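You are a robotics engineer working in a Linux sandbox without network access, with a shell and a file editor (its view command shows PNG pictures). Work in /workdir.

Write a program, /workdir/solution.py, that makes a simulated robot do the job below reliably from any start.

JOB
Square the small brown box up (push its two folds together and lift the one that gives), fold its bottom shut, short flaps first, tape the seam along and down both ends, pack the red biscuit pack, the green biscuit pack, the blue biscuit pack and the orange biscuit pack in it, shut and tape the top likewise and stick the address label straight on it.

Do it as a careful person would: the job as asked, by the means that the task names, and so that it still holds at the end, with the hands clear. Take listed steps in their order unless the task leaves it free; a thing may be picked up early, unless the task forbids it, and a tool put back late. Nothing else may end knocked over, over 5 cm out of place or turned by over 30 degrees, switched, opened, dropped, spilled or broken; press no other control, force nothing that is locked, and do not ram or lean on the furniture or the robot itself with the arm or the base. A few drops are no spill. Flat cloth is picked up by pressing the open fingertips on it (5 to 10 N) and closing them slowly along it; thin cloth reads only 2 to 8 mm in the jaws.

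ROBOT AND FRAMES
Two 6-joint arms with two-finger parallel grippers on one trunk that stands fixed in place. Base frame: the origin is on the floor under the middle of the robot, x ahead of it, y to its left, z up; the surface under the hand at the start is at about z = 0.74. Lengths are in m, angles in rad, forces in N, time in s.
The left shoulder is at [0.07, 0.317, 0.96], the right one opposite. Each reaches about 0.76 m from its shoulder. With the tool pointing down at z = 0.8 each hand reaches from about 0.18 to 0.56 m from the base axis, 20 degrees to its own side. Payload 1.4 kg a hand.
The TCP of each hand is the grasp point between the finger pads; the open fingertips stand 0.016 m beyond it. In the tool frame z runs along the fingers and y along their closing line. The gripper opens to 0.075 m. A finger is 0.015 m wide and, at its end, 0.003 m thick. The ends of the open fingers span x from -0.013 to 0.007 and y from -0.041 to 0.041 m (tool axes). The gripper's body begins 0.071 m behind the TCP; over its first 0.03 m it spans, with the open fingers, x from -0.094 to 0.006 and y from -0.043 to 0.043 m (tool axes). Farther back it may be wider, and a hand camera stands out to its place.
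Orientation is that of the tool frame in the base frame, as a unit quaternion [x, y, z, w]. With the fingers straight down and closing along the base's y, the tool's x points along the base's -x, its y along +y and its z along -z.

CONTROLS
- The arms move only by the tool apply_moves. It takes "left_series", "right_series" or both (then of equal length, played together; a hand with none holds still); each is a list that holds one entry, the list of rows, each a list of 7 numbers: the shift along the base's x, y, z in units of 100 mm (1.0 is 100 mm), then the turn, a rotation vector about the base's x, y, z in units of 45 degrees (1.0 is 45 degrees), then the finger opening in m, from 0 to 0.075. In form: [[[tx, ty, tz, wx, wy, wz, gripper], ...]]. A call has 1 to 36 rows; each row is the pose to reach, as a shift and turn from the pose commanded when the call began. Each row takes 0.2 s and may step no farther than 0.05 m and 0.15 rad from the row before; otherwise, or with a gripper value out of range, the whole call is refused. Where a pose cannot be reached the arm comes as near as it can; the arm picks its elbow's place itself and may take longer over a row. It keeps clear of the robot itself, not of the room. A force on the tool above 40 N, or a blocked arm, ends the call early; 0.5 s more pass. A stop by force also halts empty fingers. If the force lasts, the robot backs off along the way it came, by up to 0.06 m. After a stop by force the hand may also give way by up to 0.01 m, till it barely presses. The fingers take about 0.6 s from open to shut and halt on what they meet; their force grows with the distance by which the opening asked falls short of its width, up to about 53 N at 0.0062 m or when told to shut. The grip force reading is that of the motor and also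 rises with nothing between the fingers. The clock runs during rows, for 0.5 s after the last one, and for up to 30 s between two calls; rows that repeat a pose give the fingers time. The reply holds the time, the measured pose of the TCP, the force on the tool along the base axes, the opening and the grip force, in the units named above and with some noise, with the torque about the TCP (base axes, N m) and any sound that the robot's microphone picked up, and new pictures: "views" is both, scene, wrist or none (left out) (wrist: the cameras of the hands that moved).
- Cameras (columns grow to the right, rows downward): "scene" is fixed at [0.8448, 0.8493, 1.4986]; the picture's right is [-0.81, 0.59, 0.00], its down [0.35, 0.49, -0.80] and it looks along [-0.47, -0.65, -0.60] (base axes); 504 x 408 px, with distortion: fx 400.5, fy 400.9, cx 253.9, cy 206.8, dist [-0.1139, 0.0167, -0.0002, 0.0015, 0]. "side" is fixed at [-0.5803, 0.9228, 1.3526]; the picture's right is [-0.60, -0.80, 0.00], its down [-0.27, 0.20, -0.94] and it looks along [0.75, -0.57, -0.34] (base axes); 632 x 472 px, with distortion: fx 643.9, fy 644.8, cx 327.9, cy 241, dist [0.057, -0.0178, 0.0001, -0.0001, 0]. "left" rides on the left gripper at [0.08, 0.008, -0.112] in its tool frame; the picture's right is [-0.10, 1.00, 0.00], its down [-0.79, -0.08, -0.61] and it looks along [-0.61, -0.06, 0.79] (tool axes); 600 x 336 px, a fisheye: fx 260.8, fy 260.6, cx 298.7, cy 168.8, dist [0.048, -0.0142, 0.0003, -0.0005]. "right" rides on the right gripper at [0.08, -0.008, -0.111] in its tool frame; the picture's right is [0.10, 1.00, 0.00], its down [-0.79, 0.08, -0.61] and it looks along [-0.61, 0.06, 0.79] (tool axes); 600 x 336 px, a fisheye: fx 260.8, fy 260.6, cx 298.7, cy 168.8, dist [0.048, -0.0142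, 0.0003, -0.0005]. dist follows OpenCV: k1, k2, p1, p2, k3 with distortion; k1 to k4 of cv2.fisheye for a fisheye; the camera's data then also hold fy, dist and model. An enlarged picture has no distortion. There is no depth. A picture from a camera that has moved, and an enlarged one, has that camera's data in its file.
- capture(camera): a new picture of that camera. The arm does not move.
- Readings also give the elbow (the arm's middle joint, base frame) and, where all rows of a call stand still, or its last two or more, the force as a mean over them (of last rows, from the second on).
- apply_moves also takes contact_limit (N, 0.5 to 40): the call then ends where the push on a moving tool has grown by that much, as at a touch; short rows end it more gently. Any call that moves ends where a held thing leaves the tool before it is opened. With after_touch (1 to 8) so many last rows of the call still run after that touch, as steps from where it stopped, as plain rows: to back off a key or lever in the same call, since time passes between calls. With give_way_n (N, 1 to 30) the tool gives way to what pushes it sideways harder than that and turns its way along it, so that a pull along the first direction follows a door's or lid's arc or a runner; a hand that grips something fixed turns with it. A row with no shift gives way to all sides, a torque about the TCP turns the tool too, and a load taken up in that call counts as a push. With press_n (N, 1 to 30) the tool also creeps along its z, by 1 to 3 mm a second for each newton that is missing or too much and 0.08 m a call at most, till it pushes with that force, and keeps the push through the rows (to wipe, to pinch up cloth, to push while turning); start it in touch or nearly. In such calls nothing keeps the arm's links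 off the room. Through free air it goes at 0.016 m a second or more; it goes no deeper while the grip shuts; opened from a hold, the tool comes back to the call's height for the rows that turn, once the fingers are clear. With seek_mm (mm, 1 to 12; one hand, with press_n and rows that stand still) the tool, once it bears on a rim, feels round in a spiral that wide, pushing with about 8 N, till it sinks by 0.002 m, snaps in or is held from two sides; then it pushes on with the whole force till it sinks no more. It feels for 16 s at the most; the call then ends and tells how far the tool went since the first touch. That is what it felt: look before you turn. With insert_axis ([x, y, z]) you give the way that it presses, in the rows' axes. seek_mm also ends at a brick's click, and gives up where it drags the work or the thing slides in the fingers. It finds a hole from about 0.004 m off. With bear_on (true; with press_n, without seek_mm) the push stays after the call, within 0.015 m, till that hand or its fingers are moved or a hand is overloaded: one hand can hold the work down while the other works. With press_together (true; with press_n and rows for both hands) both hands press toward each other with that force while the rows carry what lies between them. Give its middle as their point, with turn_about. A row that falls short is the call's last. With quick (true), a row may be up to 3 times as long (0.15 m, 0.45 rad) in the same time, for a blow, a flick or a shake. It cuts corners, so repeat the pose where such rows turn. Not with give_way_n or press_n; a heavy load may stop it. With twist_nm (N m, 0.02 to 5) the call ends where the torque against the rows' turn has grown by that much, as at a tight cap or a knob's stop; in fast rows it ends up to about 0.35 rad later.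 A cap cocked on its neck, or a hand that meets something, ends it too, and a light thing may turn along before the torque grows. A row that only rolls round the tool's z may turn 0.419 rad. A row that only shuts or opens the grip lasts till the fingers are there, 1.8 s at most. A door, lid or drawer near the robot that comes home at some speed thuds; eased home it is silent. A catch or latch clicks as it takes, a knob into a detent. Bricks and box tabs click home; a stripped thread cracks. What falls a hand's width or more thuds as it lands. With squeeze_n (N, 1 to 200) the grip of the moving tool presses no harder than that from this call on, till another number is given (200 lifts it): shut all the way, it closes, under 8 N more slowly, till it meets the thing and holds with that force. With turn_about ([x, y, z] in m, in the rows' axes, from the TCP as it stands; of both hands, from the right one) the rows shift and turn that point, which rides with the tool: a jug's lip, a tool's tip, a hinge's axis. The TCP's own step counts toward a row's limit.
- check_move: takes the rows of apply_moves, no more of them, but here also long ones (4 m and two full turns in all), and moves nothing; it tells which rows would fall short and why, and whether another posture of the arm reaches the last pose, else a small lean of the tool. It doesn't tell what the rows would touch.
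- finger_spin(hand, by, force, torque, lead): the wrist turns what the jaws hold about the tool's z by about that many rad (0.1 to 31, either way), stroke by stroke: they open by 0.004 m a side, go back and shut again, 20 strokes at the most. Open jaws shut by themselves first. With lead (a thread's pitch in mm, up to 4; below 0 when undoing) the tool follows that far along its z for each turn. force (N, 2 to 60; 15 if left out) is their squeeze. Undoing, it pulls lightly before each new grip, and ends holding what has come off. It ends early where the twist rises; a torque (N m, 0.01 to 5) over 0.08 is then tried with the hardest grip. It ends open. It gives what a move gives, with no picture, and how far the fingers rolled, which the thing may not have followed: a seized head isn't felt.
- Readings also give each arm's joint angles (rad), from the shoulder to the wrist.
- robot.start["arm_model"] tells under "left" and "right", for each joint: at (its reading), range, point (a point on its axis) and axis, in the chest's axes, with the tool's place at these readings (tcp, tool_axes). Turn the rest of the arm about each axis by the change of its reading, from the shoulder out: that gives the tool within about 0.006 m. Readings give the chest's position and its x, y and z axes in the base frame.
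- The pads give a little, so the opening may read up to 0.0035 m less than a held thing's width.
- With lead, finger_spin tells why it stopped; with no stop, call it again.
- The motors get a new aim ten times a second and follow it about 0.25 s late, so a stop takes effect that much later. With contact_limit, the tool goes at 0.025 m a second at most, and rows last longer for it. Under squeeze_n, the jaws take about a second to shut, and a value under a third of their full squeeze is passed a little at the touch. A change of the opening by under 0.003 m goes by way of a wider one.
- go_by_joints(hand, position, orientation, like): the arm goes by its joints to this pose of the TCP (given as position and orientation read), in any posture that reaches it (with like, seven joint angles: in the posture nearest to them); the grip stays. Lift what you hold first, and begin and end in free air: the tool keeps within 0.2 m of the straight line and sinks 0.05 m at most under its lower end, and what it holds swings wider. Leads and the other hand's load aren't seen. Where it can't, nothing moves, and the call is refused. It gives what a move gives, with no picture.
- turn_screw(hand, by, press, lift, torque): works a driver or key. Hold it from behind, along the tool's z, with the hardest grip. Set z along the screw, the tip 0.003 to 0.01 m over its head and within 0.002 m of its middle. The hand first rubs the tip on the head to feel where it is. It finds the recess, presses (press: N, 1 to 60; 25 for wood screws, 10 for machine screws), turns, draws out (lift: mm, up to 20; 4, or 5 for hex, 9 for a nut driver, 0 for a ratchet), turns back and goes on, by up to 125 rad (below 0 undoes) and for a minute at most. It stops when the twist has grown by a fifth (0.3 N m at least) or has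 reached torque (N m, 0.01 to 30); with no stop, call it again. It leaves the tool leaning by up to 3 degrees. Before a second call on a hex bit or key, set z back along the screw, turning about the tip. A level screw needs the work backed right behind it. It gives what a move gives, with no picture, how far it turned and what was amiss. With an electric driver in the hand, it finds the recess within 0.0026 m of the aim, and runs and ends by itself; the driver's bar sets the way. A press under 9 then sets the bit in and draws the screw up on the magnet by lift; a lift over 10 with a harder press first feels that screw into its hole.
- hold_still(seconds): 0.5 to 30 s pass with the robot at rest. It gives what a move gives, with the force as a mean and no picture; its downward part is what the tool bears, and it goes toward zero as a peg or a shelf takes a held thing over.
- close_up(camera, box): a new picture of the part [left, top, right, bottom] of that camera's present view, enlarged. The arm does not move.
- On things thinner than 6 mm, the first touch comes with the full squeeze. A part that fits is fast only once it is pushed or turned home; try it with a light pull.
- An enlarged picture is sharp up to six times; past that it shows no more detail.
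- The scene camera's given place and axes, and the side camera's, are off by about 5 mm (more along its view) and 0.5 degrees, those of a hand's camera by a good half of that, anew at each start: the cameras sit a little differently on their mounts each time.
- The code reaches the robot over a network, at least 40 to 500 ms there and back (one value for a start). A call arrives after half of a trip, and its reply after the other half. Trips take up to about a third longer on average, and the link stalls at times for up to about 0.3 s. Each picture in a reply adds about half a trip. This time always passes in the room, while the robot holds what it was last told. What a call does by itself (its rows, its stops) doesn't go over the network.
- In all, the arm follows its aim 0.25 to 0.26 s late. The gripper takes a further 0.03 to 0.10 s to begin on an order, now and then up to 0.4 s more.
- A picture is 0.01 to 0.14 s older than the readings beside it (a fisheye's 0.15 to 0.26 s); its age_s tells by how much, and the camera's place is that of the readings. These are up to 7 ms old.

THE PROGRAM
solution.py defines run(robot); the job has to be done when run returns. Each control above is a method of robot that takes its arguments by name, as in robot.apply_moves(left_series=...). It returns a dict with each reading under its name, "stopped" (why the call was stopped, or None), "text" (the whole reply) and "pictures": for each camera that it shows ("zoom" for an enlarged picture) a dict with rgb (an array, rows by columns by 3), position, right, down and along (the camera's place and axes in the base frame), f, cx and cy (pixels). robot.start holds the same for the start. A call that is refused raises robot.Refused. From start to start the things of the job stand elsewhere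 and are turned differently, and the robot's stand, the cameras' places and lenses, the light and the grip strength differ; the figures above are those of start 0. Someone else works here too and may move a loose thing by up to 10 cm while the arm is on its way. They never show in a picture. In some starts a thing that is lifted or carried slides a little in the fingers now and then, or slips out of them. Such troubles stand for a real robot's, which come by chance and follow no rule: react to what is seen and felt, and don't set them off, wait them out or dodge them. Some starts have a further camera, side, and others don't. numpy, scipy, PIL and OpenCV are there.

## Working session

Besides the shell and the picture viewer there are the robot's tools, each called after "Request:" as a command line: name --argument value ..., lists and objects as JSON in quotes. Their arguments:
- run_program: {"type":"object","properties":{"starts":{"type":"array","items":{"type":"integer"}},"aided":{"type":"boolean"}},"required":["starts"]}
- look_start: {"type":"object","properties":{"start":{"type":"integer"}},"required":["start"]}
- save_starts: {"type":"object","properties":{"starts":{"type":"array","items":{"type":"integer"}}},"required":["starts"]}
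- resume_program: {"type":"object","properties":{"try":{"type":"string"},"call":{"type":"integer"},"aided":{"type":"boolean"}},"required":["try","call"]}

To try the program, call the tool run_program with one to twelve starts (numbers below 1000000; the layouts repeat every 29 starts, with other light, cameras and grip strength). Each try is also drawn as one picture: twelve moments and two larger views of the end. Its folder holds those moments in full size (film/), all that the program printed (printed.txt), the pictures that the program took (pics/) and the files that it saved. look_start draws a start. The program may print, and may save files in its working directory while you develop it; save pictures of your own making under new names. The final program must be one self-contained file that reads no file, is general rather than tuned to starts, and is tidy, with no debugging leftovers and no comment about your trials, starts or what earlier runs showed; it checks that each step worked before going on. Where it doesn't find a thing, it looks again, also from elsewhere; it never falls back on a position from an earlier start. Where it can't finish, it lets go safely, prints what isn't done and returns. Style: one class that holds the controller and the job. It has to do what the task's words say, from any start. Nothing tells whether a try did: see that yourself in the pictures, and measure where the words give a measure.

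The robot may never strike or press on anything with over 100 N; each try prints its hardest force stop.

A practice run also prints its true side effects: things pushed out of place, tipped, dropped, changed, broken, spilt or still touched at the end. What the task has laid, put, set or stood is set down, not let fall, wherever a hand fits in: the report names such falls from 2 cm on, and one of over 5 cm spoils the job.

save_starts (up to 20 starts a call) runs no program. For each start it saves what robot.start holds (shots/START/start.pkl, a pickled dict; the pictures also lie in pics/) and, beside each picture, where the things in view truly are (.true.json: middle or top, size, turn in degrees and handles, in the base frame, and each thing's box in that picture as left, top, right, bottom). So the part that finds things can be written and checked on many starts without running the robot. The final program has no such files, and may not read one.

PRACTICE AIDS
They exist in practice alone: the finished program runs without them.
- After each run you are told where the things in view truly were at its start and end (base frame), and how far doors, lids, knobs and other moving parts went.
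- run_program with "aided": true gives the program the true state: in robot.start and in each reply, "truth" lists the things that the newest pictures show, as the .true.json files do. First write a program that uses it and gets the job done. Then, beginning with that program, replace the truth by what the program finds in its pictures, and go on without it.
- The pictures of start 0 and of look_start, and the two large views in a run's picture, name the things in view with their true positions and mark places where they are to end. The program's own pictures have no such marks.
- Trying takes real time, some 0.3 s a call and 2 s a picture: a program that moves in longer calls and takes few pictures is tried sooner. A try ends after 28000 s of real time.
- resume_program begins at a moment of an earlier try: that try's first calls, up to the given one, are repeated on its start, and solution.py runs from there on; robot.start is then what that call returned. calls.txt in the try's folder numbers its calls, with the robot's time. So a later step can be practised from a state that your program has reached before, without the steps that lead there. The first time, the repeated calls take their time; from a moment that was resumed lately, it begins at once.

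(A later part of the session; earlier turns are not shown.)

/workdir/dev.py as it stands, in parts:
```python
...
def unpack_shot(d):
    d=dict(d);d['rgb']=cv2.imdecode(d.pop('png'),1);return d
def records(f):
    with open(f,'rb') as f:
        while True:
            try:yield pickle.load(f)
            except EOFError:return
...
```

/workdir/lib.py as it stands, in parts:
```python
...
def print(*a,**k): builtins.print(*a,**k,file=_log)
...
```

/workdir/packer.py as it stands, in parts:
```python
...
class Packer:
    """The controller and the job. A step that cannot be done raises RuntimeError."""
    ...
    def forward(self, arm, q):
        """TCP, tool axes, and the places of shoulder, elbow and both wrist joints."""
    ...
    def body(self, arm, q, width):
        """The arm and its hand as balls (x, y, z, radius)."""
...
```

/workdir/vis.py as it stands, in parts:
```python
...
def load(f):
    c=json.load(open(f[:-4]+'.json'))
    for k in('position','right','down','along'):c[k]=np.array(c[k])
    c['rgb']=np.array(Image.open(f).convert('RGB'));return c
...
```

```bash
cd /workdir && cat lib.py && cat cal0.py && cat mock.py && cat v.sh && cat vis.py && ls runs/056* && ls shots
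```

```text
import numpy as np, json, time, builtins
from kin import *
from vis import *
np.set_printoptions(precision=4,suppress=True,linewidth=200)
_log=open('log.txt','a',buffering=1)
def print(*a,**k): builtins.print(*a,**k,file=_log)
HANDS=('left','right')
FRIC=np.array([.35,1.12,1.15,1.35,1.0,1.05])*D
KP=np.array([80,80,80,10,10,10.])
OFFS={1:{'left':[-0.2,0.7,-1.6,2.4,1,0.6],'right':[-1.8,2.3,-1.7,3.9,-1.2,-4.4]},3:{'left':[0.4,.8,-1.2,2.2,2.8,-1.3],'right':[-2.4,0,-.1,2.3,-3.6,-4.8]}}
def tool(z,x):
    z=np.asarray(z,float);z=z/np.linalg.norm(z);x=np.asarray(x,float);x=x-z*(x@z);x/=np.linalg.norm(x)
    return np.column_stack([x,np.cross(z,x),z])
def aim(yaw=0,tilt=0,roll=0):
    return rz(yaw*D)@ry(-tilt*D)@DOWN@rz(roll*D)
class Bot:
    def __init__(s,robot,start=None):
        s.r=robot;s.last=robot.start;s.T={}
        s.off={h:np.array(OFFS[start][h])*D if start in OFFS else np.zeros(6) for h in HANDS}
        s.cmd={h:s.read(h) for h in HANDS};s.des={h:s.pose(h) for h in HANDS};s.qd={h:s.q(h) for h in HANDS}
        s.grip={h:min(0.075,s.last[h+'_width']) for h in HANDS};s.sg={h:np.zeros(6) for h in HANDS};s.bias={h:np.zeros(6) for h in HANDS}
        s.force={h:np.zeros(3) for h in HANDS};s.load={h:None for h in HANDS};s.fric=FRIC.copy()
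    def save(s):
        import pickle;pickle.dump({k:v for k,v in s.__dict__.items() if k not in('r','last','pic')},open(f'state_{s.n}.pkl','wb'));print('SAVED at call',s.n)
    def restore(s,f):
        import pickle;s.__dict__.update(pickle.load(open(f,'rb')))
        if type(s.r).__name__=='Mock':s.r.mock_set(s)
    n=0
    def call(s,name,**k):
        r=getattr(s.r,name)(**k);s.n+=1
        if 'left_position' in r:s.last=r
        if r.get('truth'):s.T={t['name']:t for t in r['truth']}
        s.pic=r
        if name in('capture','close_up','hold_still'):s.keep()
        return r
    def keep(s):
        import pickle
        with open('states.pkl','ab') as f:pickle.dump({k:v for k,v in s.__dict__.items() if k not in('r','last','pic','cams')},f)
    def resume(s,run,n):
        import pickle
        with open(f'/workdir/runs/{run}/states.pkl','rb') as f:
            while True:
                d=pickle.load(f)
                if d.get('n')==n:break
        d.pop('fake',None);s.__dict__.update(d)
        if type(s.r).__name__=='Mock':s.r.mock_set(s)
    def read(s,h): return np.array(s.last[h+'_position']),Rot.from_quat(s.last[h+'_orientation']).as_matrix()
    def q(s,h): return np.delete(s.last[h+'_joint angles'],2)
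    def pose(s,h): return fk(h,s.q(h)+s.off[h])
    def show(s,tag='',hands=HANDS):
        L=s.last
        for h in hands:
            p,R=s.pose(h);c,C=s.des[h]
            print(f"[{s.n}] {tag} {h[0].upper()} p={p.round(3)} dp={np.round((p-c)*1000).astype(int)} dr={np.round(logR(R@C.T)/D,1)} F={L[h+'_contact_force']} w={L[h+'_width']}",L['stopped'] or '')
    def sync(s,h,p,R):
        q=ik(h,p,R)[0]-s.off[h];P,Q=fk(h,q)
        s.call('go_by_joints',hand=h,position=P.tolist(),orientation=Rot.from_matrix(Q).as_quat().tolist())
        s.cmd[h]=(P,Q);s.des[h]=(np.array(p,float),R);s.qd[h]=q;s.sg[h]=np.zeros(6);s.keep()
    def move(s,left=None,right=None,step=0.025,rstep=0.08,hold=0,**kw):
        """each: list of (p,R,grip,force) waypoints, None entries keep; both lists in step"""
        W={h:(w if isinstance(w,list) else [w]) for h,w in (('left',left),('right',right)) if w is not None}
        n=max(len(w) for w in W.values())
        path={h:[] for h in W};cur={h:(*s.des[h],s.grip[h],s.force[h]) for h in W}
        for i in range(n):
            nxt={};k=1
            for h,w in W.items():
                t=tuple(w[min(i,len(w)-1)])+(None,)*3
                nxt[h]=tuple(cur[h][j] if t[j] is None else np.asarray(t[j],float) for j in range(4))
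                k=max(k,int(np.ceil(np.linalg.norm(nxt[h][0]-cur[h][0])/step-1e-6)),int(np.ceil(np.linalg.norm(logR(nxt[h][1]@cur[h][1].T))/rstep-1e-6)),int(np.ceil(np.linalg.norm(nxt[h][3]-cur[h][3])/3)))
            for h in W:
                a,b=cur[h],nxt[h];w=logR(b[1]@a[1].T)
                for j in range(1,k+1):
                    f=j/k;path[h].append((a[0]+f*(b[0]-a[0]),rv(f*w)@a[1],a[2]+f*(b[2]-a[2]),a[3]+f*(b[3]-a[3])))
                cur[h]=b
        rows={}
        for h in W:
            path[h]+=[path[h][-1]]*hold;rows[h]=[];worst=(9,None)
            for p,R,g,F in path[h]:
                q,m=ik(h,p,R);J=jac(h,q);q=q-s.off[h]
                s.sg[h]=np.clip(s.sg[h]+(q-s.qd[h])/(0.15*D),-1,1);s.qd[h]=q
                Wr=np.r_[F,0,0,0]
                if s.load[h] is not None and len(s.load[h])>2:Wr[3:]=np.cross(R@s.load[h][2],F)
                if s.load[h] is not None: G=np.array([0,0,s.load[h][0]]);Wr=Wr+np.r_[G,np.cross(R@s.load[h][1],G)]
                qc=q+s.fric*s.sg[h]+s.bias[h]+J.T@Wr/KP
                m=min(m,(qc-LO).min(),(HI-qc).min())
                if m<worst[0]:worst=(m,qc,len(rows[h]),p)
                qc=np.clip(qc,LO+.01,HI-.01);qc[2]=max(qc[2],0.33)
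                rows[h].append((*fk(h,qc),float(np.clip(g,0,.075))))
                if np.linalg.norm(rows[h][-1][0]-p)>.14 and len(rows[h])==len(path[h]):print('  !! far',h,np.linalg.norm(rows[h][-1][0]-p).round(3))
            if worst[0]<0.01:print('  !! margin',h,round(worst[0],3),(worst[1]/D).round(),f'row {worst[2]}/{len(rows[h])}',worst[3].round(2))
            s.des[h]=cur[h][:2];s.grip[h]=float(cur[h][2]);s.force[h]=cur[h][3]
        if type(s.r).__name__=='Mock':
            import body
            c=min((*body.clearance({k:ik(k,*(path[k][i][:2] if k in W else s.des[k]))[0] for k in HANDS},{k:path[k][i][2] if k in W else s.grip[k] for k in HANDS},s.G if s.load['right'] else None),i) for i in range(len(path[h])))
            c2=min((*body.clearance({k:ik(k,*(rows[k][i][:2] if k in W else s.cmd[k]))[0] for k in HANDS},{k:path[k][i][2] if k in W else s.grip[k] for k in HANDS}),i) for i in range(len(path[h])))
            if c2[0]<.022:print('  !! near cmd',round(c2[0],3),c2[1],f'row {c2[2]}/{len(path[h])}')
            if c[0]<.015:print('  !! near',round(c[0],3),c[1],f'row {c[2]}/{len(path[h])}')
        out={h:[] for h in W};prev={h:(*s.cmd[h],0) for h in W}
        for i in range(len(rows[h])):
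            k=max(int(np.ceil(max(np.linalg.norm(rows[h][i][0]-prev[h][0])/.048,np.linalg.norm(logR(rows[h][i][1]@prev[h][1].T))/.145,1e-3))) for h in W)
            for h in W:
                a,b=prev[h],rows[h][i];w=logR(b[1]@a[1].T)
                out[h]+=[(a[0]+j/k*(b[0]-a[0]),rv(j/k*w)@a[1],b[2]) for j in range(1,k+1)];prev[h]=b
        rows=out;N=len(rows[h]);views=kw.pop('views',None);i=0
        while i<N:
            j=min(N,i+36)
            for h in W:
                for k in range(i,j):
                    if np.linalg.norm(logR(rows[h][k][1]@s.cmd[h][1].T))>2.9: j=k;break
            a=dict(kw)
            if views and j==N:a['views']=views
            for h in W:
                c,C=s.cmd[h]
                a[h+'_series']=[[[*map(float,(p-c)*10),*map(float,logR(R@C.T)/(np.pi/4)),g] for p,R,g in rows[h][i:j]]]
            L=s.call('apply_moves',**a)
            extra=[l for l in L['text'].split('\n') if not l.startswith(('time','left_','right_','chest','left joints','right joints','stops so far'))]
            if extra: print('  TEXT',extra)
            for h in W:
                s.cmd[h]=rows[h][j-1][:2]
                with open('joints.jsonl','a') as f: f.write(json.dumps(dict(h=h,t=L['time'],qc=ik(h,*s.cmd[h])[0].tolist(),qd=s.qd[h].tolist(),sg=s.sg[h].tolist(),q=s.q(h).tolist(),F=L[h+'_contact_force'],T=L[h+'_ft_torque'],odd=bool(extra) or j<N))+'\n')
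            if L['stopped'] or any('short' in l for l in extra):
                for h in (HANDS if L['stopped'] else W):s.cmd[h]=s.read(h);s.des[h]=s.pose(h);s.qd[h]=s.q(h);s.force[h]=np.zeros(3);s.sg[h]=np.zeros(6)
                s.keep()
                if 'contact_limit' not in kw:s.show('STOP');s.cap('scene');s.cap('side');raise SystemExit
                return False
            i=j
        s.keep();return True
    def rebase(s,h,F):
        """the place reached becomes the aim; the push is carried on as force F"""
        s.des[h]=(s.pose(h)[0],s.des[h][1]);s.qd[h]=ik(h,*s.des[h])[0]-s.off[h];s.force[h]=np.array(F,float);return s.des[h][0]
    def go(s,h,p=None,R=None,g=None,F=None,**kw): return s.move(**{h:(p,R,g,F)},**kw)
    def angles(s,tag=''):
        t=s.T
        print('   ',tag,' '.join(f"{n[16:].replace(' flap','').replace(' bottom','B').replace(' top','T').replace(' wall','W')}={v['now']:g}" for n,v in sorted(t.items()) if 'now' in v),[(v['centre'],v['yaw'],v['tilt']) for n,v in t.items() if n=='small brown box'])
    def cap(s,c): return s.call('capture',camera=c)['pictures'][c]
    def zoom(s,c,box): return s.call('close_up',camera=c,box=[int(b) for b in box])['pictures']['zoom']
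    def look(s,c,P,rad):
        if not hasattr(s,'cams'):s.cams={}
        if c not in s.cams:s.cams[c]=s.cap(c)
        cam=s.cams[c]
        u=project(cam,np.array([P]))[0];k=cam['f']*rad/np.linalg.norm(np.array(P)-cam['position'])
        H,W=cam['rgb'].shape[:2]
        return s.zoom(c,[max(0,u[0]-k*1.25),max(0,u[1]-k),min(W,u[0]+k*1.25),min(H,u[1]+k)])
from vis import *
import glob,itertools,sys,pickle
from scipy.optimize import least_squares
from scipy.ndimage import map_coordinates
np.set_printoptions(precision=1,suppress=True,linewidth=200)
def rect(c,yaw,L,W,z):
    P=np.array([[L,W,0],[-L,W,0],[-L,-W,0],[L,-W,0]])/2@rz(yaw).T+[c[0],c[1],z]
    return [(P[i],P[(i+1)%4]) for i in range(4)]
def model(T):
    S=[];t=T['small brown box'];yaw=t['yaw']*D
    if 'small brown box back wall' in T:
        v=np.array(T['small brown box back wall']['pivot'])-t['centre'];yaw=np.arctan2(v[1],v[0])
    o=np.array([*t['centre'][:2],0]);z=0.7525
    def seg(a,b): S.append(tuple(o+rz(yaw)@[*p,z] for p in(a,b)))
    for s in(1,-1):
        seg((0.259,s*.123),(0.043,s*.123));seg((0.037,s*.119),(-0.108,s*.119))
        for k in range(2):seg((0.043,s*.123),(0.043,s*.048));seg((0.038,s*.119),(0.038,s*.048))
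    seg((0.26,.123),(0.26,-.123));seg((-.11,.119),(-.11,-.119))
    for n,t in T.items():
        if 'pack' in n or 'board' in n or 'label' in n and 'feeder' not in n: S+=rect(t['centre'],t['yaw']*D,*t['size'][:2],t['foot_top_z'][1])
    P=[];V=[]
    for a,b in S:
        n=max(2,int(np.linalg.norm(b-a)/0.008));P+=[a+(b-a)*f for f in(np.arange(n)+.5)/n];V+=[(b-a)/np.linalg.norm(b-a)]*n
    return np.array(P),np.array(V)
def edges(c):
    I=cv2.GaussianBlur(np.log(c['rgb'].astype(np.float32)+20),(0,0),0.9)
    gx=cv2.Sobel(I,cv2.CV_32F,1,0)/8;gy=cv2.Sobel(I,cv2.CV_32F,0,1)/8
    E=np.array([np.linalg.norm(gx*np.cos(a)+gy*np.sin(a),axis=2) for a in np.arange(8)*np.pi/8])
    E=np.maximum(E-0.6*np.roll(E,4,0),0);E=E/(E+0.04)
    return E
def fit(c,T,mask):
    P,V=model(T);E=edges(c)*mask;H,W=mask.shape;rng=np.random.default_rng(0)
    piv=c['position']+0.14*c['along']
    def tf(x,P):
        R=Rot.from_rotvec(x[:,3:]).as_matrix();return np.einsum('nji,nkj->nki',R,P[None]-piv-x[:,None,:3])+piv
    u=project(c,P);ok=(u[:,0]>-30)&(u[:,0]<W+30)&(u[:,1]>-30)&(u[:,1]<H+30);P,V=P[ok],V[ok]
    d=project(c,P+1e-3*V)-project(c,P);k=np.round((np.arctan2(d[:,1],d[:,0])+np.pi/2)/(np.pi/8)).astype(int)%8
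    mu=np.zeros(6);C=np.diag([.008]*3+[3.5*D]*3)**2
    for it,s in enumerate([5,4,3,3,2,2,1.5,1.5,1,1,1,.7,.7,.7,.7]):
        B=np.array([cv2.GaussianBlur(e,(0,0),s)-0.7*cv2.GaussianBlur(e,(0,0),s*4)*mask for e in E]);x=rng.multivariate_normal(mu,C,1500 if it<3 else 500)
        u=project(c,tf(x,P));sc=map_coordinates(B,[np.broadcast_to(k,u.shape[:2]),u[...,1],u[...,0]],order=1).sum(1)
        e=x[np.argsort(-sc)[:30]];mu=e.mean(0);C=np.cov(e.T)*1.3+0.1*C
    im=c['rgb'].copy()
    for p in project(c,tf(mu[None],P))[0]:cv2.circle(im,tuple(np.round(p).astype(int)),1,(0,255,255),-1)
    return mu,piv,sc.max(),im
if __name__=='__main__':
  data=[];ims=[]
  for run in sys.argv[1:]:
    P=[json.loads(l) for l in open(run+'/poses.jsonl')];T={}
    for p in P:T.update({t['name']:t for t in p['truth']})
    files={h:[f for f in sorted(glob.glob(run+f'/pics/*_{h}.png')) if '000_' not in f] for h in SIDE}
    masks={h:cv2.erode((np.max([load(f)['rgb'][...,0] for f in files[h]],0)>120).astype(np.uint8),np.ones((7,7))).astype(np.float32) for h in SIDE}
    for p in P:
        c=load(files[p['h']].pop(0));x,piv,e,im=fit(c,T,masks[p['h']]);ims.append(cv2.resize(im,(400,224)))
        R=Rot.from_quat(p['o']).as_matrix();t=np.array(p['p']);dt=x[:3]+(rv(x[3:])-np.eye(3))@(t-piv)
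        q=np.delete(p['q'],2);H=rz(-SIDE[p['h']]*q[0])
        print(p['h'][0],round(e),'dTCP(arm)',H.T@dt*1000,'rot arm',H.T@x[3:]/D,'rot tool',R.T@x[3:]/D,'q',(q/D).round().astype(int))
        data.append((run,p['h'],q,dt,x[3:],e))
  pickle.dump(data,open('cal0.pkl','wb'))
  Image.fromarray(np.vstack([np.hstack(ims[i:i+4]) for i in range(0,16,4)])).save('pics/a.png')
"""dry run of solution.py: perfect tracking, frozen truth.  usage: mock.py start"""
import sys,os,pickle,json,runpy,numpy as np,shutil
sys.path.insert(0,'/workdir')
from kin import *
class Mock:
    class Refused(Exception):pass
    def __init__(s,n):
        s.start=pickle.load(open(f'/workdir/shots/{n}/start.pkl','rb'));s.truth={}
        for c in ('scene','side','left','right'):
            f=f'/workdir/shots/{n}/pics/000_{c}.true.json'
            if os.path.exists(f): s.truth.update({t['name']:t for t in json.load(open(f))['things']})
        s.truth.setdefault('red tape gun',{'name':'red tape gun','centre':[0.454,-0.273,0.777],'yaw':5,'handles':[[0.362,-0.298,0.777]]})
        s.start['truth']=list(s.truth.values());s.t=0
        s.cmd={h:(np.array(s.start[h+'_position']),Rot.from_quat(s.start[h+'_orientation']).as_matrix()) for h in SIDE};s.w={h:.075 for h in SIDE}
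    def mock_set(s,b):
        s.cmd=dict(b.cmd);s.truth.update(b.T)
    def rep(s,pics=()):
        r=dict(time=s.t,stopped=None,text='time',truth=list(s.truth.values()),pictures={})
        for h in SIDE:
            p,R=s.cmd[h];r.update({h+'_position':p.tolist(),h+'_orientation':Rot.from_matrix(R).as_quat().tolist(),h+'_contact_force':[0,0,0],h+'_ft_torque':[0,0,0],h+'_width':s.w[h],h+'_finger_force':0,h+'_joint angles':np.insert(ik(h,p,R)[0],2,0).tolist()})
        for c in pics:r['pictures'][c]=s.start['pictures'].get(c,s.start['pictures']['scene'])
        return r
    def apply_moves(s,left_series=None,right_series=None,views=None,**k):
        for h,ser in (('left',left_series),('right',right_series)):
            if ser:
                c,C=s.cmd[h];a=np.array(ser[0]);assert 1<=len(a)<=36
                s.cmd[h]=(c+a[-1,:3]/10,rv(a[-1,3:6]*np.pi/4)@C);s.w[h]=a[-1,6];n=len(a)
        s.t+=.2*n+.5
        return s.rep({'both':('scene','left','right'),'scene':('scene',),'wrist':('left','right')}.get(views,()))
    def go_by_joints(s,hand,position,orientation,**k): s.cmd[hand]=(np.array(position),Rot.from_quat(orientation).as_matrix());return s.rep()
    def capture(s,camera): return s.rep([camera])
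    def close_up(s,camera,box): return s.rep(['zoom'])
    def hold_still(s,seconds): s.t+=seconds;return s.rep()
shutil.rmtree('/tmp/mock',ignore_errors=True);os.makedirs('/tmp/mock');os.chdir('/tmp/mock')
m=Mock(int(sys.argv[1]));runpy.run_path('/workdir/'+(sys.argv[2] if len(sys.argv)>2 else 'solution.py'))['run'](m)
L=open('log.txt').read().split('\n')
for i,l in enumerate(L):
    if '!!' in l:print(l,'| before:',next((x[:40] for x in L[i+1:] if '!!' not in x),''))
print('mock ok, time',round(m.t))
#!/bin/bash
r=$(ls -d /workdir/runs/* | tail -1); echo $r
cat $r/log.txt 2>/dev/null | cut -c1-260; tail -5 $r/printed.txt
rm -f /workdir/pics/a.png
f=$(ls $r/pics/*${1}*.png 2>/dev/null| tail -${4:-12}); [ -n "$f" ] && python3 /workdir/mont.py /workdir/pics/a.png ${2:-4} ${3:-420} $f
import numpy as np, cv2, json
from PIL import Image
from kin import *
def project(c,P):
    X=(np.asarray(P,float)-c['position'])@np.array([c['right'],c['down'],c['along']]).T
    m=c.get('model');fy=c.get('fy',c['f'])
    if m=='fisheye':
        r=np.hypot(X[...,0],X[...,1])+1e-12;t=np.arctan2(r,X[...,2]);k=c['dist']
        d=t*(1+k[0]*t**2+k[1]*t**4+k[2]*t**6+k[3]*t**8)/r;x,y=X[...,0]*d,X[...,1]*d
    else:
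        x,y=X[...,0]/X[...,2],X[...,1]/X[...,2]
        if m=='radial':
            k=c['dist'];r2=x*x+y*y;d=1+k[0]*r2+k[1]*r2**2+k[4]*r2**3
            x,y=x*d+2*k[2]*x*y+k[3]*(r2+2*x*x),y*d+k[2]*(r2+2*y*y)+2*k[3]*x*y
    return np.stack([c['f']*x+c['cx'],fy*y+c['cy']],-1)
def ray(c,uv):
    uv=np.asarray(uv,float);x=np.stack([(uv[...,0]-c['cx'])/c['f'],(uv[...,1]-c['cy'])/c.get('fy',c['f'])],-1);m=c.get('model')
    if m=='fisheye':
        d=np.linalg.norm(x,axis=-1)+1e-12;t=d.copy();k=c['dist']
        for i in range(8):t=d/(1+k[0]*t**2+k[1]*t**4+k[2]*t**6+k[3]*t**8)
        X=np.concatenate([x*(np.sin(t)/d)[...,None],np.cos(t)[...,None]],-1)
    else:
        if m=='radial': x=cv2.undistortPoints(x.reshape(-1,1,2),np.eye(3),np.array(c['dist'],float)).reshape(x.shape)
        X=np.concatenate([x,np.ones_like(x[...,:1])],-1);X/=np.linalg.norm(X,axis=-1,keepdims=True)
    return X@np.array([c['right'],c['down'],c['along']])
def onz(c,uv,z):
    r=ray(c,uv);return c['position']+r*((z-c['position'][2])/r[...,2])[...,None]
def load(f):
    c=json.load(open(f[:-4]+'.json'))
    for k in('position','right','down','along'):c[k]=np.array(c[k])
    c['rgb']=np.array(Image.open(f).convert('RGB'));return c
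def ortho(c,x0,x1,y0,y1,z,res=0.001,grid=0):
    xs=np.arange(x1,x0,-res);ys=np.arange(y1,y0,-res)
    P=np.stack([*np.meshgrid(xs,ys,indexing='ij'),np.full((len(xs),len(ys)),z)],-1)
    u=project(c,P).astype(np.float32);o=cv2.remap(c['rgb'],u[...,0],u[...,1],cv2.INTER_CUBIC)
    if grid:
        for g in np.arange(np.ceil(x0/grid)*grid,x1,grid):
            i=int(round((x1-g)/res));cv2.line(o,(0,i),(12,i),(255,255,0),1);cv2.putText(o,f'{g:.2f}',(14,i+4),0,0.35,(255,255,0))
        for g in np.arange(np.ceil(y0/grid)*grid,y1,grid):
            i=int(round((y1-g)/res));cv2.line(o,(i,0),(i,12),(255,255,0),1);cv2.putText(o,f'{g:.2f}',(i-14,24),0,0.35,(255,255,0))
    return o
runs/056_start0:
calls.txt
film
film.png
log.txt
pics
printed.txt
shots.pkl
solution.py

runs/056_start10:
calls.txt
film
film.png
log.txt
pics
printed.txt
shots.pkl
solution.py

runs/056_start3:
calls.txt
film
film.png
log.txt
pics
printed.txt
shots.pkl
solution.py

runs/056_start7:
calls.txt
film
film.png
log.txt
pics
printed.txt
shots.pkl
solution.py

runs/056_start9:
calls.txt
film
film.png
log.txt
pics
printed.txt
shots.pkl
solution.py
0
1
10
11
2
3
4
5
6
7
8
9
```

```bash
cd /workdir && cat > ds.py <<'EOF'
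from dev import *
import glob
def dataset(run):
    return [(unpack_shot(a),T) for a,T in records(f'/workdir/runs/{run}/shots.pkl')]
def mont(ims,cols,w,path='/workdir/pics/a.png'):
    ims=[cv2.resize(im,(w,int(w*im.shape[0]/im.shape[1])),interpolation=cv2.INTER_AREA if im.shape[1]>w else cv2.INTER_CUBIC) for im in ims]
    h=max(i.shape[0] for i in ims);ims=[np.pad(i,((0,h-i.shape[0]),(0,0),(0,0))) for i in ims]
    ims+=[np.zeros_like(ims[0])]*(-len(ims)%cols)
    cv2.imwrite(path,np.vstack([np.hstack(ims[i:i+cols]) for i in range(0,len(ims),cols)])[...,::-1])
class FakeRobot:
    def __init__(s,n): s.start=pickle.load(open(f'/workdir/shots/{n}/start.pkl','rb'))
EOF
python3 - <<'EOF'
from ds import *
ims=[]
for n in (0,3,7,9,10):
    d=dataset(f'056_start{n}')
    print(n,len(d),[ (s['name'],s['rgb'].shape[:2],s.get('model')) for s,T in d[:9]])
    ims+=[s['rgb'] for s,T in d[:4]]
mont(ims,4,380)
print(d[1][0].keys())
for k,v in d[-1][1].items(): print(k,{a:b for a,b in v.items() if a not in('name','box')})
EOF
```

```text
0 49 [('scene', (408, 504), 'radial'), ('scene', (408, 504), None), ('scene', (408, 504), None), ('scene', (408, 504), None), ('side', (472, 632), None), ('side', (472, 632), None), ('side', (472, 632), None), ('left', (336, 600), 'fisheye'), ('left', (336, 600), 'fisheye')]
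3 49 [('scene', (408, 504), 'radial'), ('scene', (408, 504), None), ('scene', (408, 504), None), ('scene', (408, 504), None), ('side', (472, 632), None), ('side', (472, 632), None), ('side', (472, 632), None), ('left', (336, 600), 'fisheye'), ('left', (336, 600), 'fisheye')]
7 48 [('scene', (408, 504), 'radial'), ('scene', (408, 504), None), ('scene', (408, 504), None), ('scene', (408, 504), None), ('side', (472, 632), None), ('side', (472, 632), None), ('side', (472, 632), None), ('left', (336, 600), 'fisheye'), ('left', (336, 600), 'fisheye')]
9 49 [('scene', (408, 504), 'radial'), ('scene', (408, 504), None), ('scene', (408, 504), None), ('scene', (408, 504), None), ('side', (472, 632), None), ('side', (472, 632), None), ('side', (472, 632), None), ('left', (336, 600), 'fisheye'), ('left', (336, 600), 'fisheye')]
10 48 [('scene', (408, 504), 'radial'), ('scene', (408, 504), None), ('scene', (408, 504), None), ('scene', (408, 504), None), ('side', (472, 632), None), ('side', (472, 632), None), ('side', (472, 632), None), ('left', (336, 600), 'fisheye'), ('left', (336, 600), 'fisheye')]
dict_keys(['position', 'right', 'down', 'along', 'f', 'cx', 'cy', 'age_s', 'name', 'joints', 'widths', 'n', 'rgb'])
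small brown box {'centre': [0.427, 0.123, 0.742], 'size': [0.22, 0.096, 0.004], 'yaw': -80.0, 'tilt': 0, 'foot_top_z': [0.74, 0.743], 'n': 90}
red biscuit pack {'centre': [0.376, 0.363, 0.767], 'size': [0.098, 0.05, 0.038], 'yaw': 69.0, 'tilt': 0, 'foot_top_z': [0.748, 0.786], 'n': 90}
small brown box inside {'top': [0.385, 0.115, 0.818], 'size': [0.208, 0.138], 'yaw': -80.0, 'n': 90}
green biscuit pack {'centre': [0.468, 0.336, 0.767], 'size': [0.098, 0.05, 0.038], 'yaw': 72.0, 'tilt': 0, 'foot_top_z': [0.748, 0.786], 'n': 90}
blue biscuit pack {'centre': [0.417, 0.501, 0.767], 'size': [0.098, 0.05, 0.038], 'yaw': 75.0, 'tilt': 0, 'foot_top_z': [0.748, 0.786], 'n': 90}
orange biscuit pack {'centre': [0.509, 0.474, 0.767], 'size': [0.098, 0.05, 0.038], 'yaw': 78.0, 'tilt': 0, 'foot_top_z': [0.748, 0.786], 'n': 90}
address label {'centre': [0.503, -0.435, 0.823], 'size': [0.076, 0.114, 0.0], 'yaw': -90.0, 'tilt': 0, 'foot_top_z': [0.822, 0.824], 'n': 90}
small brown box back bottom flap {'centre': [0.368, -0.04, 0.751], 'handles': [[0.346, -0.081, 0.751]], 'moves': 'turns', 'axis': [0.18, -0.98, 0.0], 'pivot': [0.406, -0.033, 0.751], 'now': 0.0, 'shut_open': [90.0, 0.0], 'n': 90}
pack board {'centre': [0.443, 0.418, 0.744], 'size': [0.2, 0.28, 0.008], 'yaw': -16.0, 'tilt': 0, 'foot_top_z': [0.74, 0.748], 'n': 50}
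small brown box front bottom flap {'centre': [0.342, 0.107, 0.742], 'handles': [[0.306, 0.137, 0.742]], 'moves': 'turns', 'axis': [-0.18, 0.98, 0.0], 'pivot': [0.379, 0.114, 0.742], 'now': 0.0, 'shut_open': [90.0, 0.0], 'n': 82}
small brown box left bottom flap {'centre': [0.339, 0.143, 0.748], 'handles': [[0.314, 0.114, 0.749]], 'moves': 'turns', 'axis': [0.18, -0.98, 0.03], 'pivot': [0.377, 0.149, 0.748], 'now': 0.0, 'shut_open': [90.0, 0.0], 'n': 82}
small brown box back wall {'centre': [0.453, -0.025, 0.751], 'moves': 'turns', 'axis': [-0.98, -0.18, 0.0], 'pivot': [0.473, -0.133, 0.749], 'now': 178.0, 'shut_open': [90.0, 0.0], 'n': 90}
small brown box left wall {'centre': [0.42, 0.157, 0.748], 'moves': 'turns', 'axis': [-0.98, -0.18, 0.0], 'pivot': [0.434, 0.083, 0.749], 'now': 2.0, 'shut_open': [90.0, 0.0], 'n': 82}
small brown box back top flap {'centre': [0.538, -0.009, 0.751], 'handles': [[0.568, -0.004, 0.751]], 'moves': 'turns', 'axis': [-0.18, 0.98, 0.0], 'pivot': [0.501, -0.016, 0.751], 'now': 0.0, 'shut_open': [90.0, 0.0], 'n': 88}
small brown box front top flap {'centre': [0.512, 0.138, 0.742], 'handles': [[0.541, 0.143, 0.742]], 'moves': 'turns', 'axis': [0.18, -0.98, 0.0], 'pivot': [0.474, 0.131, 0.742], 'now': 0.0, 'shut_open': [90.0, 0.0], 'n': 82}
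small brown box left top flap {'centre': [0.502, 0.172, 0.748], 'handles': [[0.531, 0.177, 0.748]], 'moves': 'turns', 'axis': [-0.18, 0.98, -0.03], 'pivot': [0.464, 0.165, 0.748], 'now': 0.0, 'shut_open': [90.0, 0.0], 'n': 82}
red tape gun {'centre': [0.456, -0.273, 0.777], 'size': [0.307, 0.125, 0.058], 'yaw': 5.0, 'tilt': 0, 'foot_top_z': [0.748, 0.806], 'handles': [[0.364, -0.299, 0.777]], 'n': 90}
tape board {'centre': [0.457, -0.355, 0.744], 'size': [0.3, 0.34, 0.008], 'yaw': -90.0, 'tilt': 0, 'foot_top_z': [0.74, 0.748], 'n': 90}
label feeder {'centre': [0.529, -0.435, 0.785], 'size': [0.12, 0.118, 0.075], 'yaw': -90.0, 'tilt': 0, 'foot_top_z': [0.748, 0.823], 'n': 90}
box leaflet {'centre': [0.718, 0.095, 0.873], 'size': [0.42, 0.193, 0.265], 'yaw': -87.0, 'tilt': 0, 'foot_top_z': [0.74, 1.005], 'n': 68}
small brown box right bottom flap {'centre': [0.379, -0.074, 0.744], 'handles': [[0.345, -0.056, 0.744]], 'moves': 'turns', 'axis': [-0.18, 0.98, -0.03], 'pivot': [0.416, -0.067, 0.744], 'now': -0.0, 'shut_open': [90.0, 0.0], 'n': 90}
small brown box right wall {'centre': [0.46, -0.06, 0.744], 'moves': 'turns', 'axis': [-0.98, -0.18, 0.0], 'pivot': [0.446, 0.014, 0.743], 'now': 2.0, 'shut_open': [90.0, 0.0], 'n': 90}
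small brown box right top flap {'centre': [0.541, -0.045, 0.744], 'handles': [[0.57, -0.039, 0.744]], 'moves': 'turns', 'axis': [0.18, -0.98, 0.03], 'pivot': [0.503, -0.051, 0.744], 'now': -0.0, 'shut_open': [90.0, 0.0], 'n': 87}
```

View /workdir/pics/a.png

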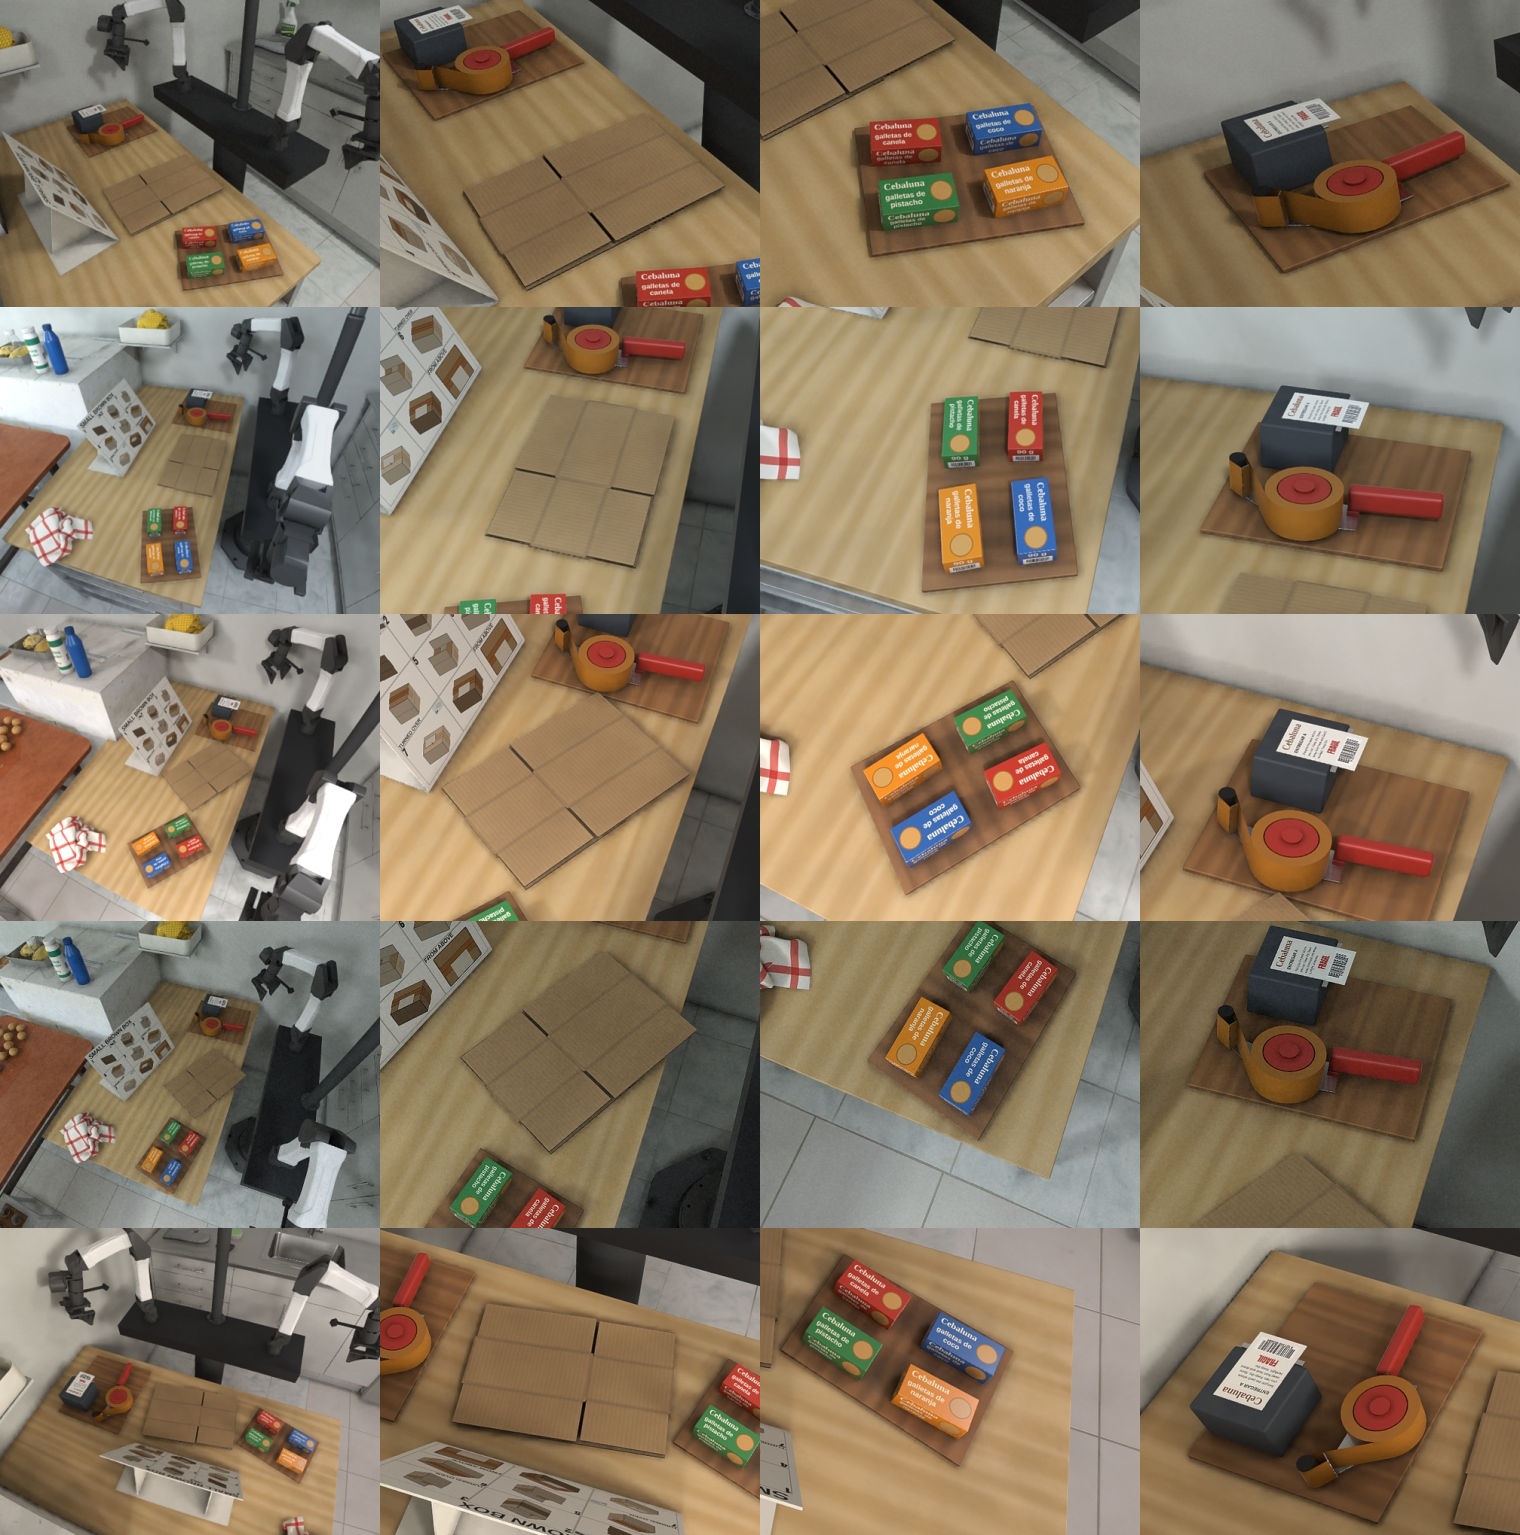

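```bash
cd /workdir && python3 - <<'EOF'
from ds import *
d=dataset('056_start7')
mont([s['rgb'] for s,T in d[4:7]]+[s['rgb'] for s,T in d[7:48:2]],4,400)
EOF
cat runs/056_start7/log.txt | head -45
```

```text
left [ 3.725 -0.444 -0.605] [ 0.032 -0.722 -0.432]
left [-2.059  0.673  0.53 ] [0.343 0.686 0.221]
left [ 2.919 -2.374 -0.022] [ 0.178 -0.74   0.094]
left [-4.101  1.441 -2.18 ] [0.784 1.008 0.389]
left [-6.688  2.098 -1.421] [0.405 1.308 0.496]
left [-1.014 -1.582  0.071] [-0.611 -0.008  0.027]
left [-6.067  1.096  2.046] [ 0.432  0.467 -0.281]
left [-0.658 -1.748 -0.177] [-0.248 -0.022 -0.392]
left [-0.243 -1.333 -0.754] [-0.48  -0.004 -0.045]
left [-1.848 -1.472 -2.482] [-0.224  0.547 -0.259]
left [-2.141  0.961  2.461] [ 0.682  0.438 -0.775]
left [-3.262  0.273  3.499] [0.113 0.871 0.084]
left [ 0.131  0.135 -2.8  ] [ 0.249 -0.012 -0.234]
left [ 0.534 -1.776  1.495] [ 0.125 -0.325 -0.675]
left [-1.431 -1.244 -2.519] [-0.308  0.021 -0.477]
left [-1.959  0.937 -0.434] [-0.19   0.778 -0.233]
left [ 2.959 -0.667  0.541] [ 0.069 -0.681  0.501]
left [-2.489 -0.753  3.222] [ 0.466  0.498 -0.484]
left [-6.112  3.853 -5.977] [0.871 1.559 0.237]
  [52] TEXT ['the right forearm leant on something, up to 28 N', 'stopped in row 7 (right hand): the arm was blocked; the commanded pose is now the measured one']
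right [0. 0. 0.] [0. 0. 0.]
right [-12.126  -4.887   2.9  ] [-1.983 -1.13  -1.137]
right [-13.009  -6.815   0.442] [-2.942 -1.139 -1.222]
right [-12.37  -14.687  -0.108] [-2.482 -2.635  0.703]
right [-10.547 -10.488   3.54 ] [-0.165 -2.505 -0.154]
right [-9.029 -4.064  3.203] [ 0.446 -3.927  0.112]
right [-9.033 -8.838  1.336] [-2.938 -0.998 -1.073]
right [-10.606  -1.89    3.411] [-1.098 -1.486 -1.465]
right [-12.726  -8.939   2.79 ] [-3.076  2.196 -0.635]
right [-5.544 -4.467  4.434] [-1.045  1.736  0.753]
right [-7.289 -7.443  4.003] [-2.03   0.589  1.494]
right [-11.268  -9.776   4.729] [-3.434  1.522  0.891]
right [ -9.359 -11.818   2.163] [-0.602  2.683 -2.001]
right [-14.858  -6.051   3.653] [ 0.416  3.395 -1.051]
right [-12.408  -7.036   3.387] [-2.334 -0.474 -1.233]
right [-8.644 -8.498  0.094] [-1.918 -2.134 -1.419]
right [-7.662 -5.865 -0.25 ] [-0.64  -3.302 -0.013]
right [-11.684  -8.329   0.778] [ 2.121 -1.131 -0.644]
right [-10.949  -9.799   0.477] [-1.452 -3.016 -0.707]
right [-11.804  -1.926   0.323] [ 3.004 -0.346  1.835]
```

View /workdir/pics/a.png

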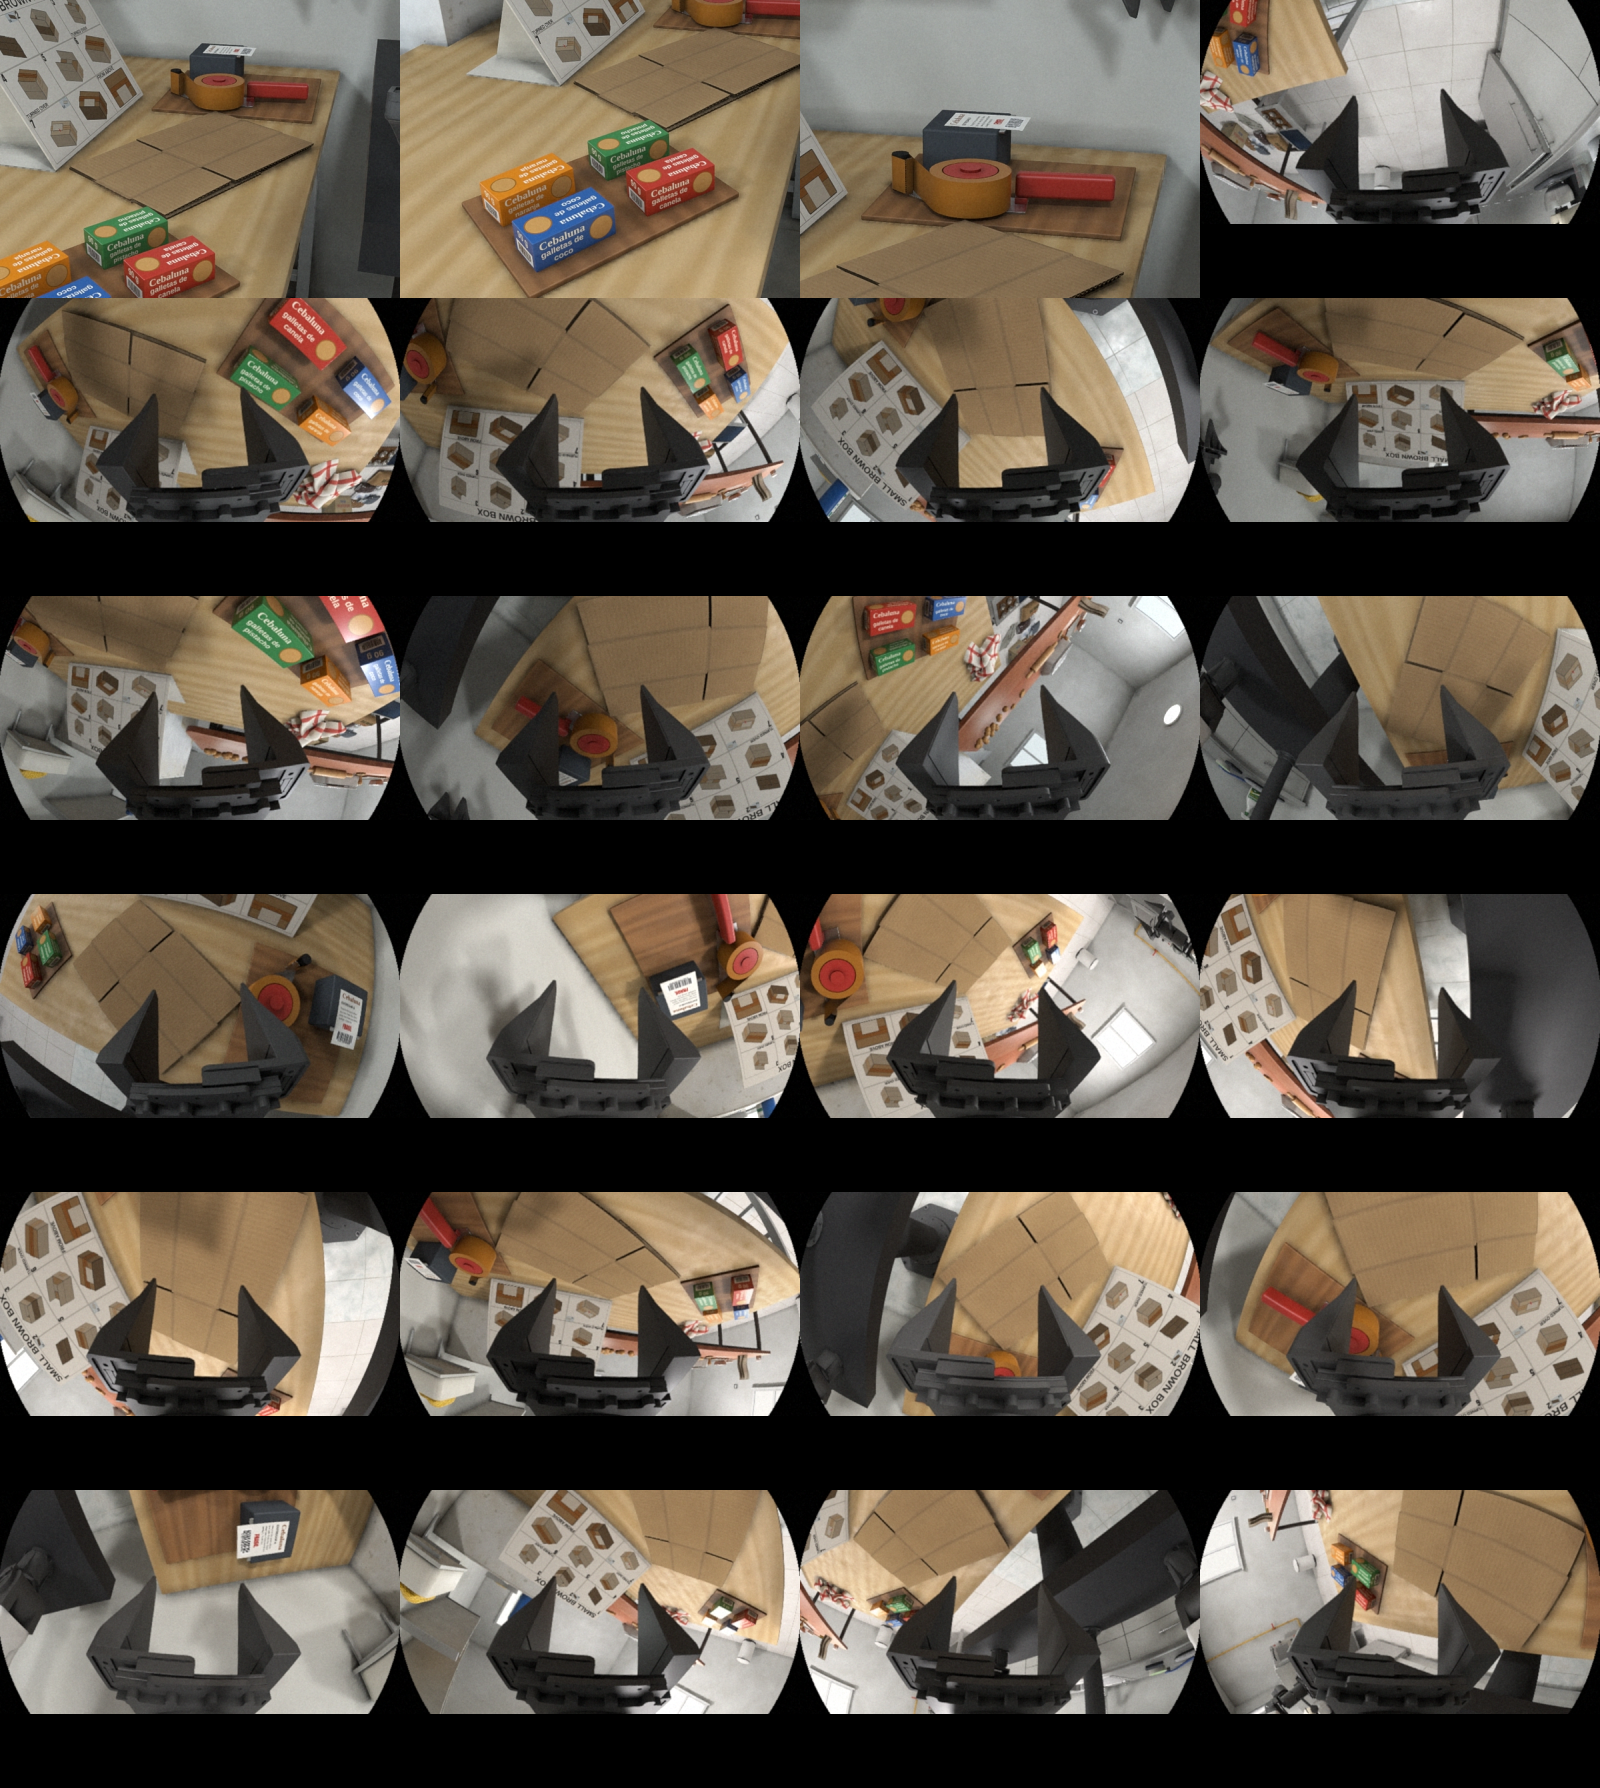

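```bash
cd /workdir && grep -H TEXT runs/056*/log.txt; tail -n 8 runs/056*/printed.txt | cut -c1-250; python3 - <<'EOF'
from ds import *
d=dataset('056_start7');s=Packer(FakeRobot(7))
for sh,T in d[26:31]:
    a=s.right;q=sh['joints']['right'];p,R,L=s.forward(a,q);B=s.body(a,q,.075)
    print(sh['name'],sh['n'],(q/DEG).round(),p,'elbow',L[1],'wrist',L[2],'ymin',(B[:,1]-B[:,3]).min(),'zmax',(B[:,2]+B[:,3]).max())
EOF
sed -n 50,54p runs/056_start7/calls.txt | cut -c1-200
```

```text
runs/056_start7/log.txt:  [52] TEXT ['the right forearm leant on something, up to 28 N', 'stopped in row 7 (right hand): the arm was blocked; the commanded pose is now the measured one']
==> runs/056_start0/printed.txt <==

==> runs/056_start10/printed.txt <==

==> runs/056_start3/printed.txt <==

==> runs/056_start7/printed.txt <==

==> runs/056_start9/printed.txt <==
left 49 [-39.  -1. 103.  65.  88.  -8.] [ 0.278 -0.477  0.989] elbow [ 0.071 -0.309  1.224] wrist [ 0.267 -0.467  1.233] ymin -0.5645953035893329 zmax 1.3168996103301969
right 51 [-39.  -1. 103.  65.  88.  -8.] [ 0.278 -0.477  0.989] elbow [ 0.071 -0.309  1.224] wrist [ 0.267 -0.467  1.233] ymin -0.5645953035893329 zmax 1.3168996103301969
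right 53 [-34.  18.  89.  67.  63. -11.] [ 0.374 -0.428  0.967] elbow [ 0.144 -0.356  1.211] wrist [ 0.353 -0.497  1.196] ymin -0.5726764428408873 zmax 1.3041613930127833
right 55 [24. 11. 85. 59. 54. 13.] [ 0.353 -0.053  1.053] elbow [ 0.125 -0.271  1.219] wrist [ 0.353 -0.17   1.254] ymin -0.3348996128914626 zmax 1.3115145632380747
right 57 [42. 41. 58. 61. 91. 26.] [0.411 0.041 0.941] elbow [ 0.202 -0.17   1.16 ] wrist [ 0.388 -0.001  1.18 ] ymin -0.32951424176743704 zmax 1.2530477510718894
50 73.9 s go_by_joints
51 74.0 s capture
52 76.3 s apply_moves
53 76.4 s capture
54 80.0 s apply_moves
```

```bash
cd /workdir && python3 - <<'EOF'
from ds import *
d=dataset('056_start7')
import PIL.Image as I
ims=[d[0][0]['rgb'],np.array(I.open('shots/7/pics/000_side.png').convert('RGB')),d[28][0]['rgb'],d[27][0]['rgb']]
mont(ims,2,700)
EOF
```

```text
(no output)
```

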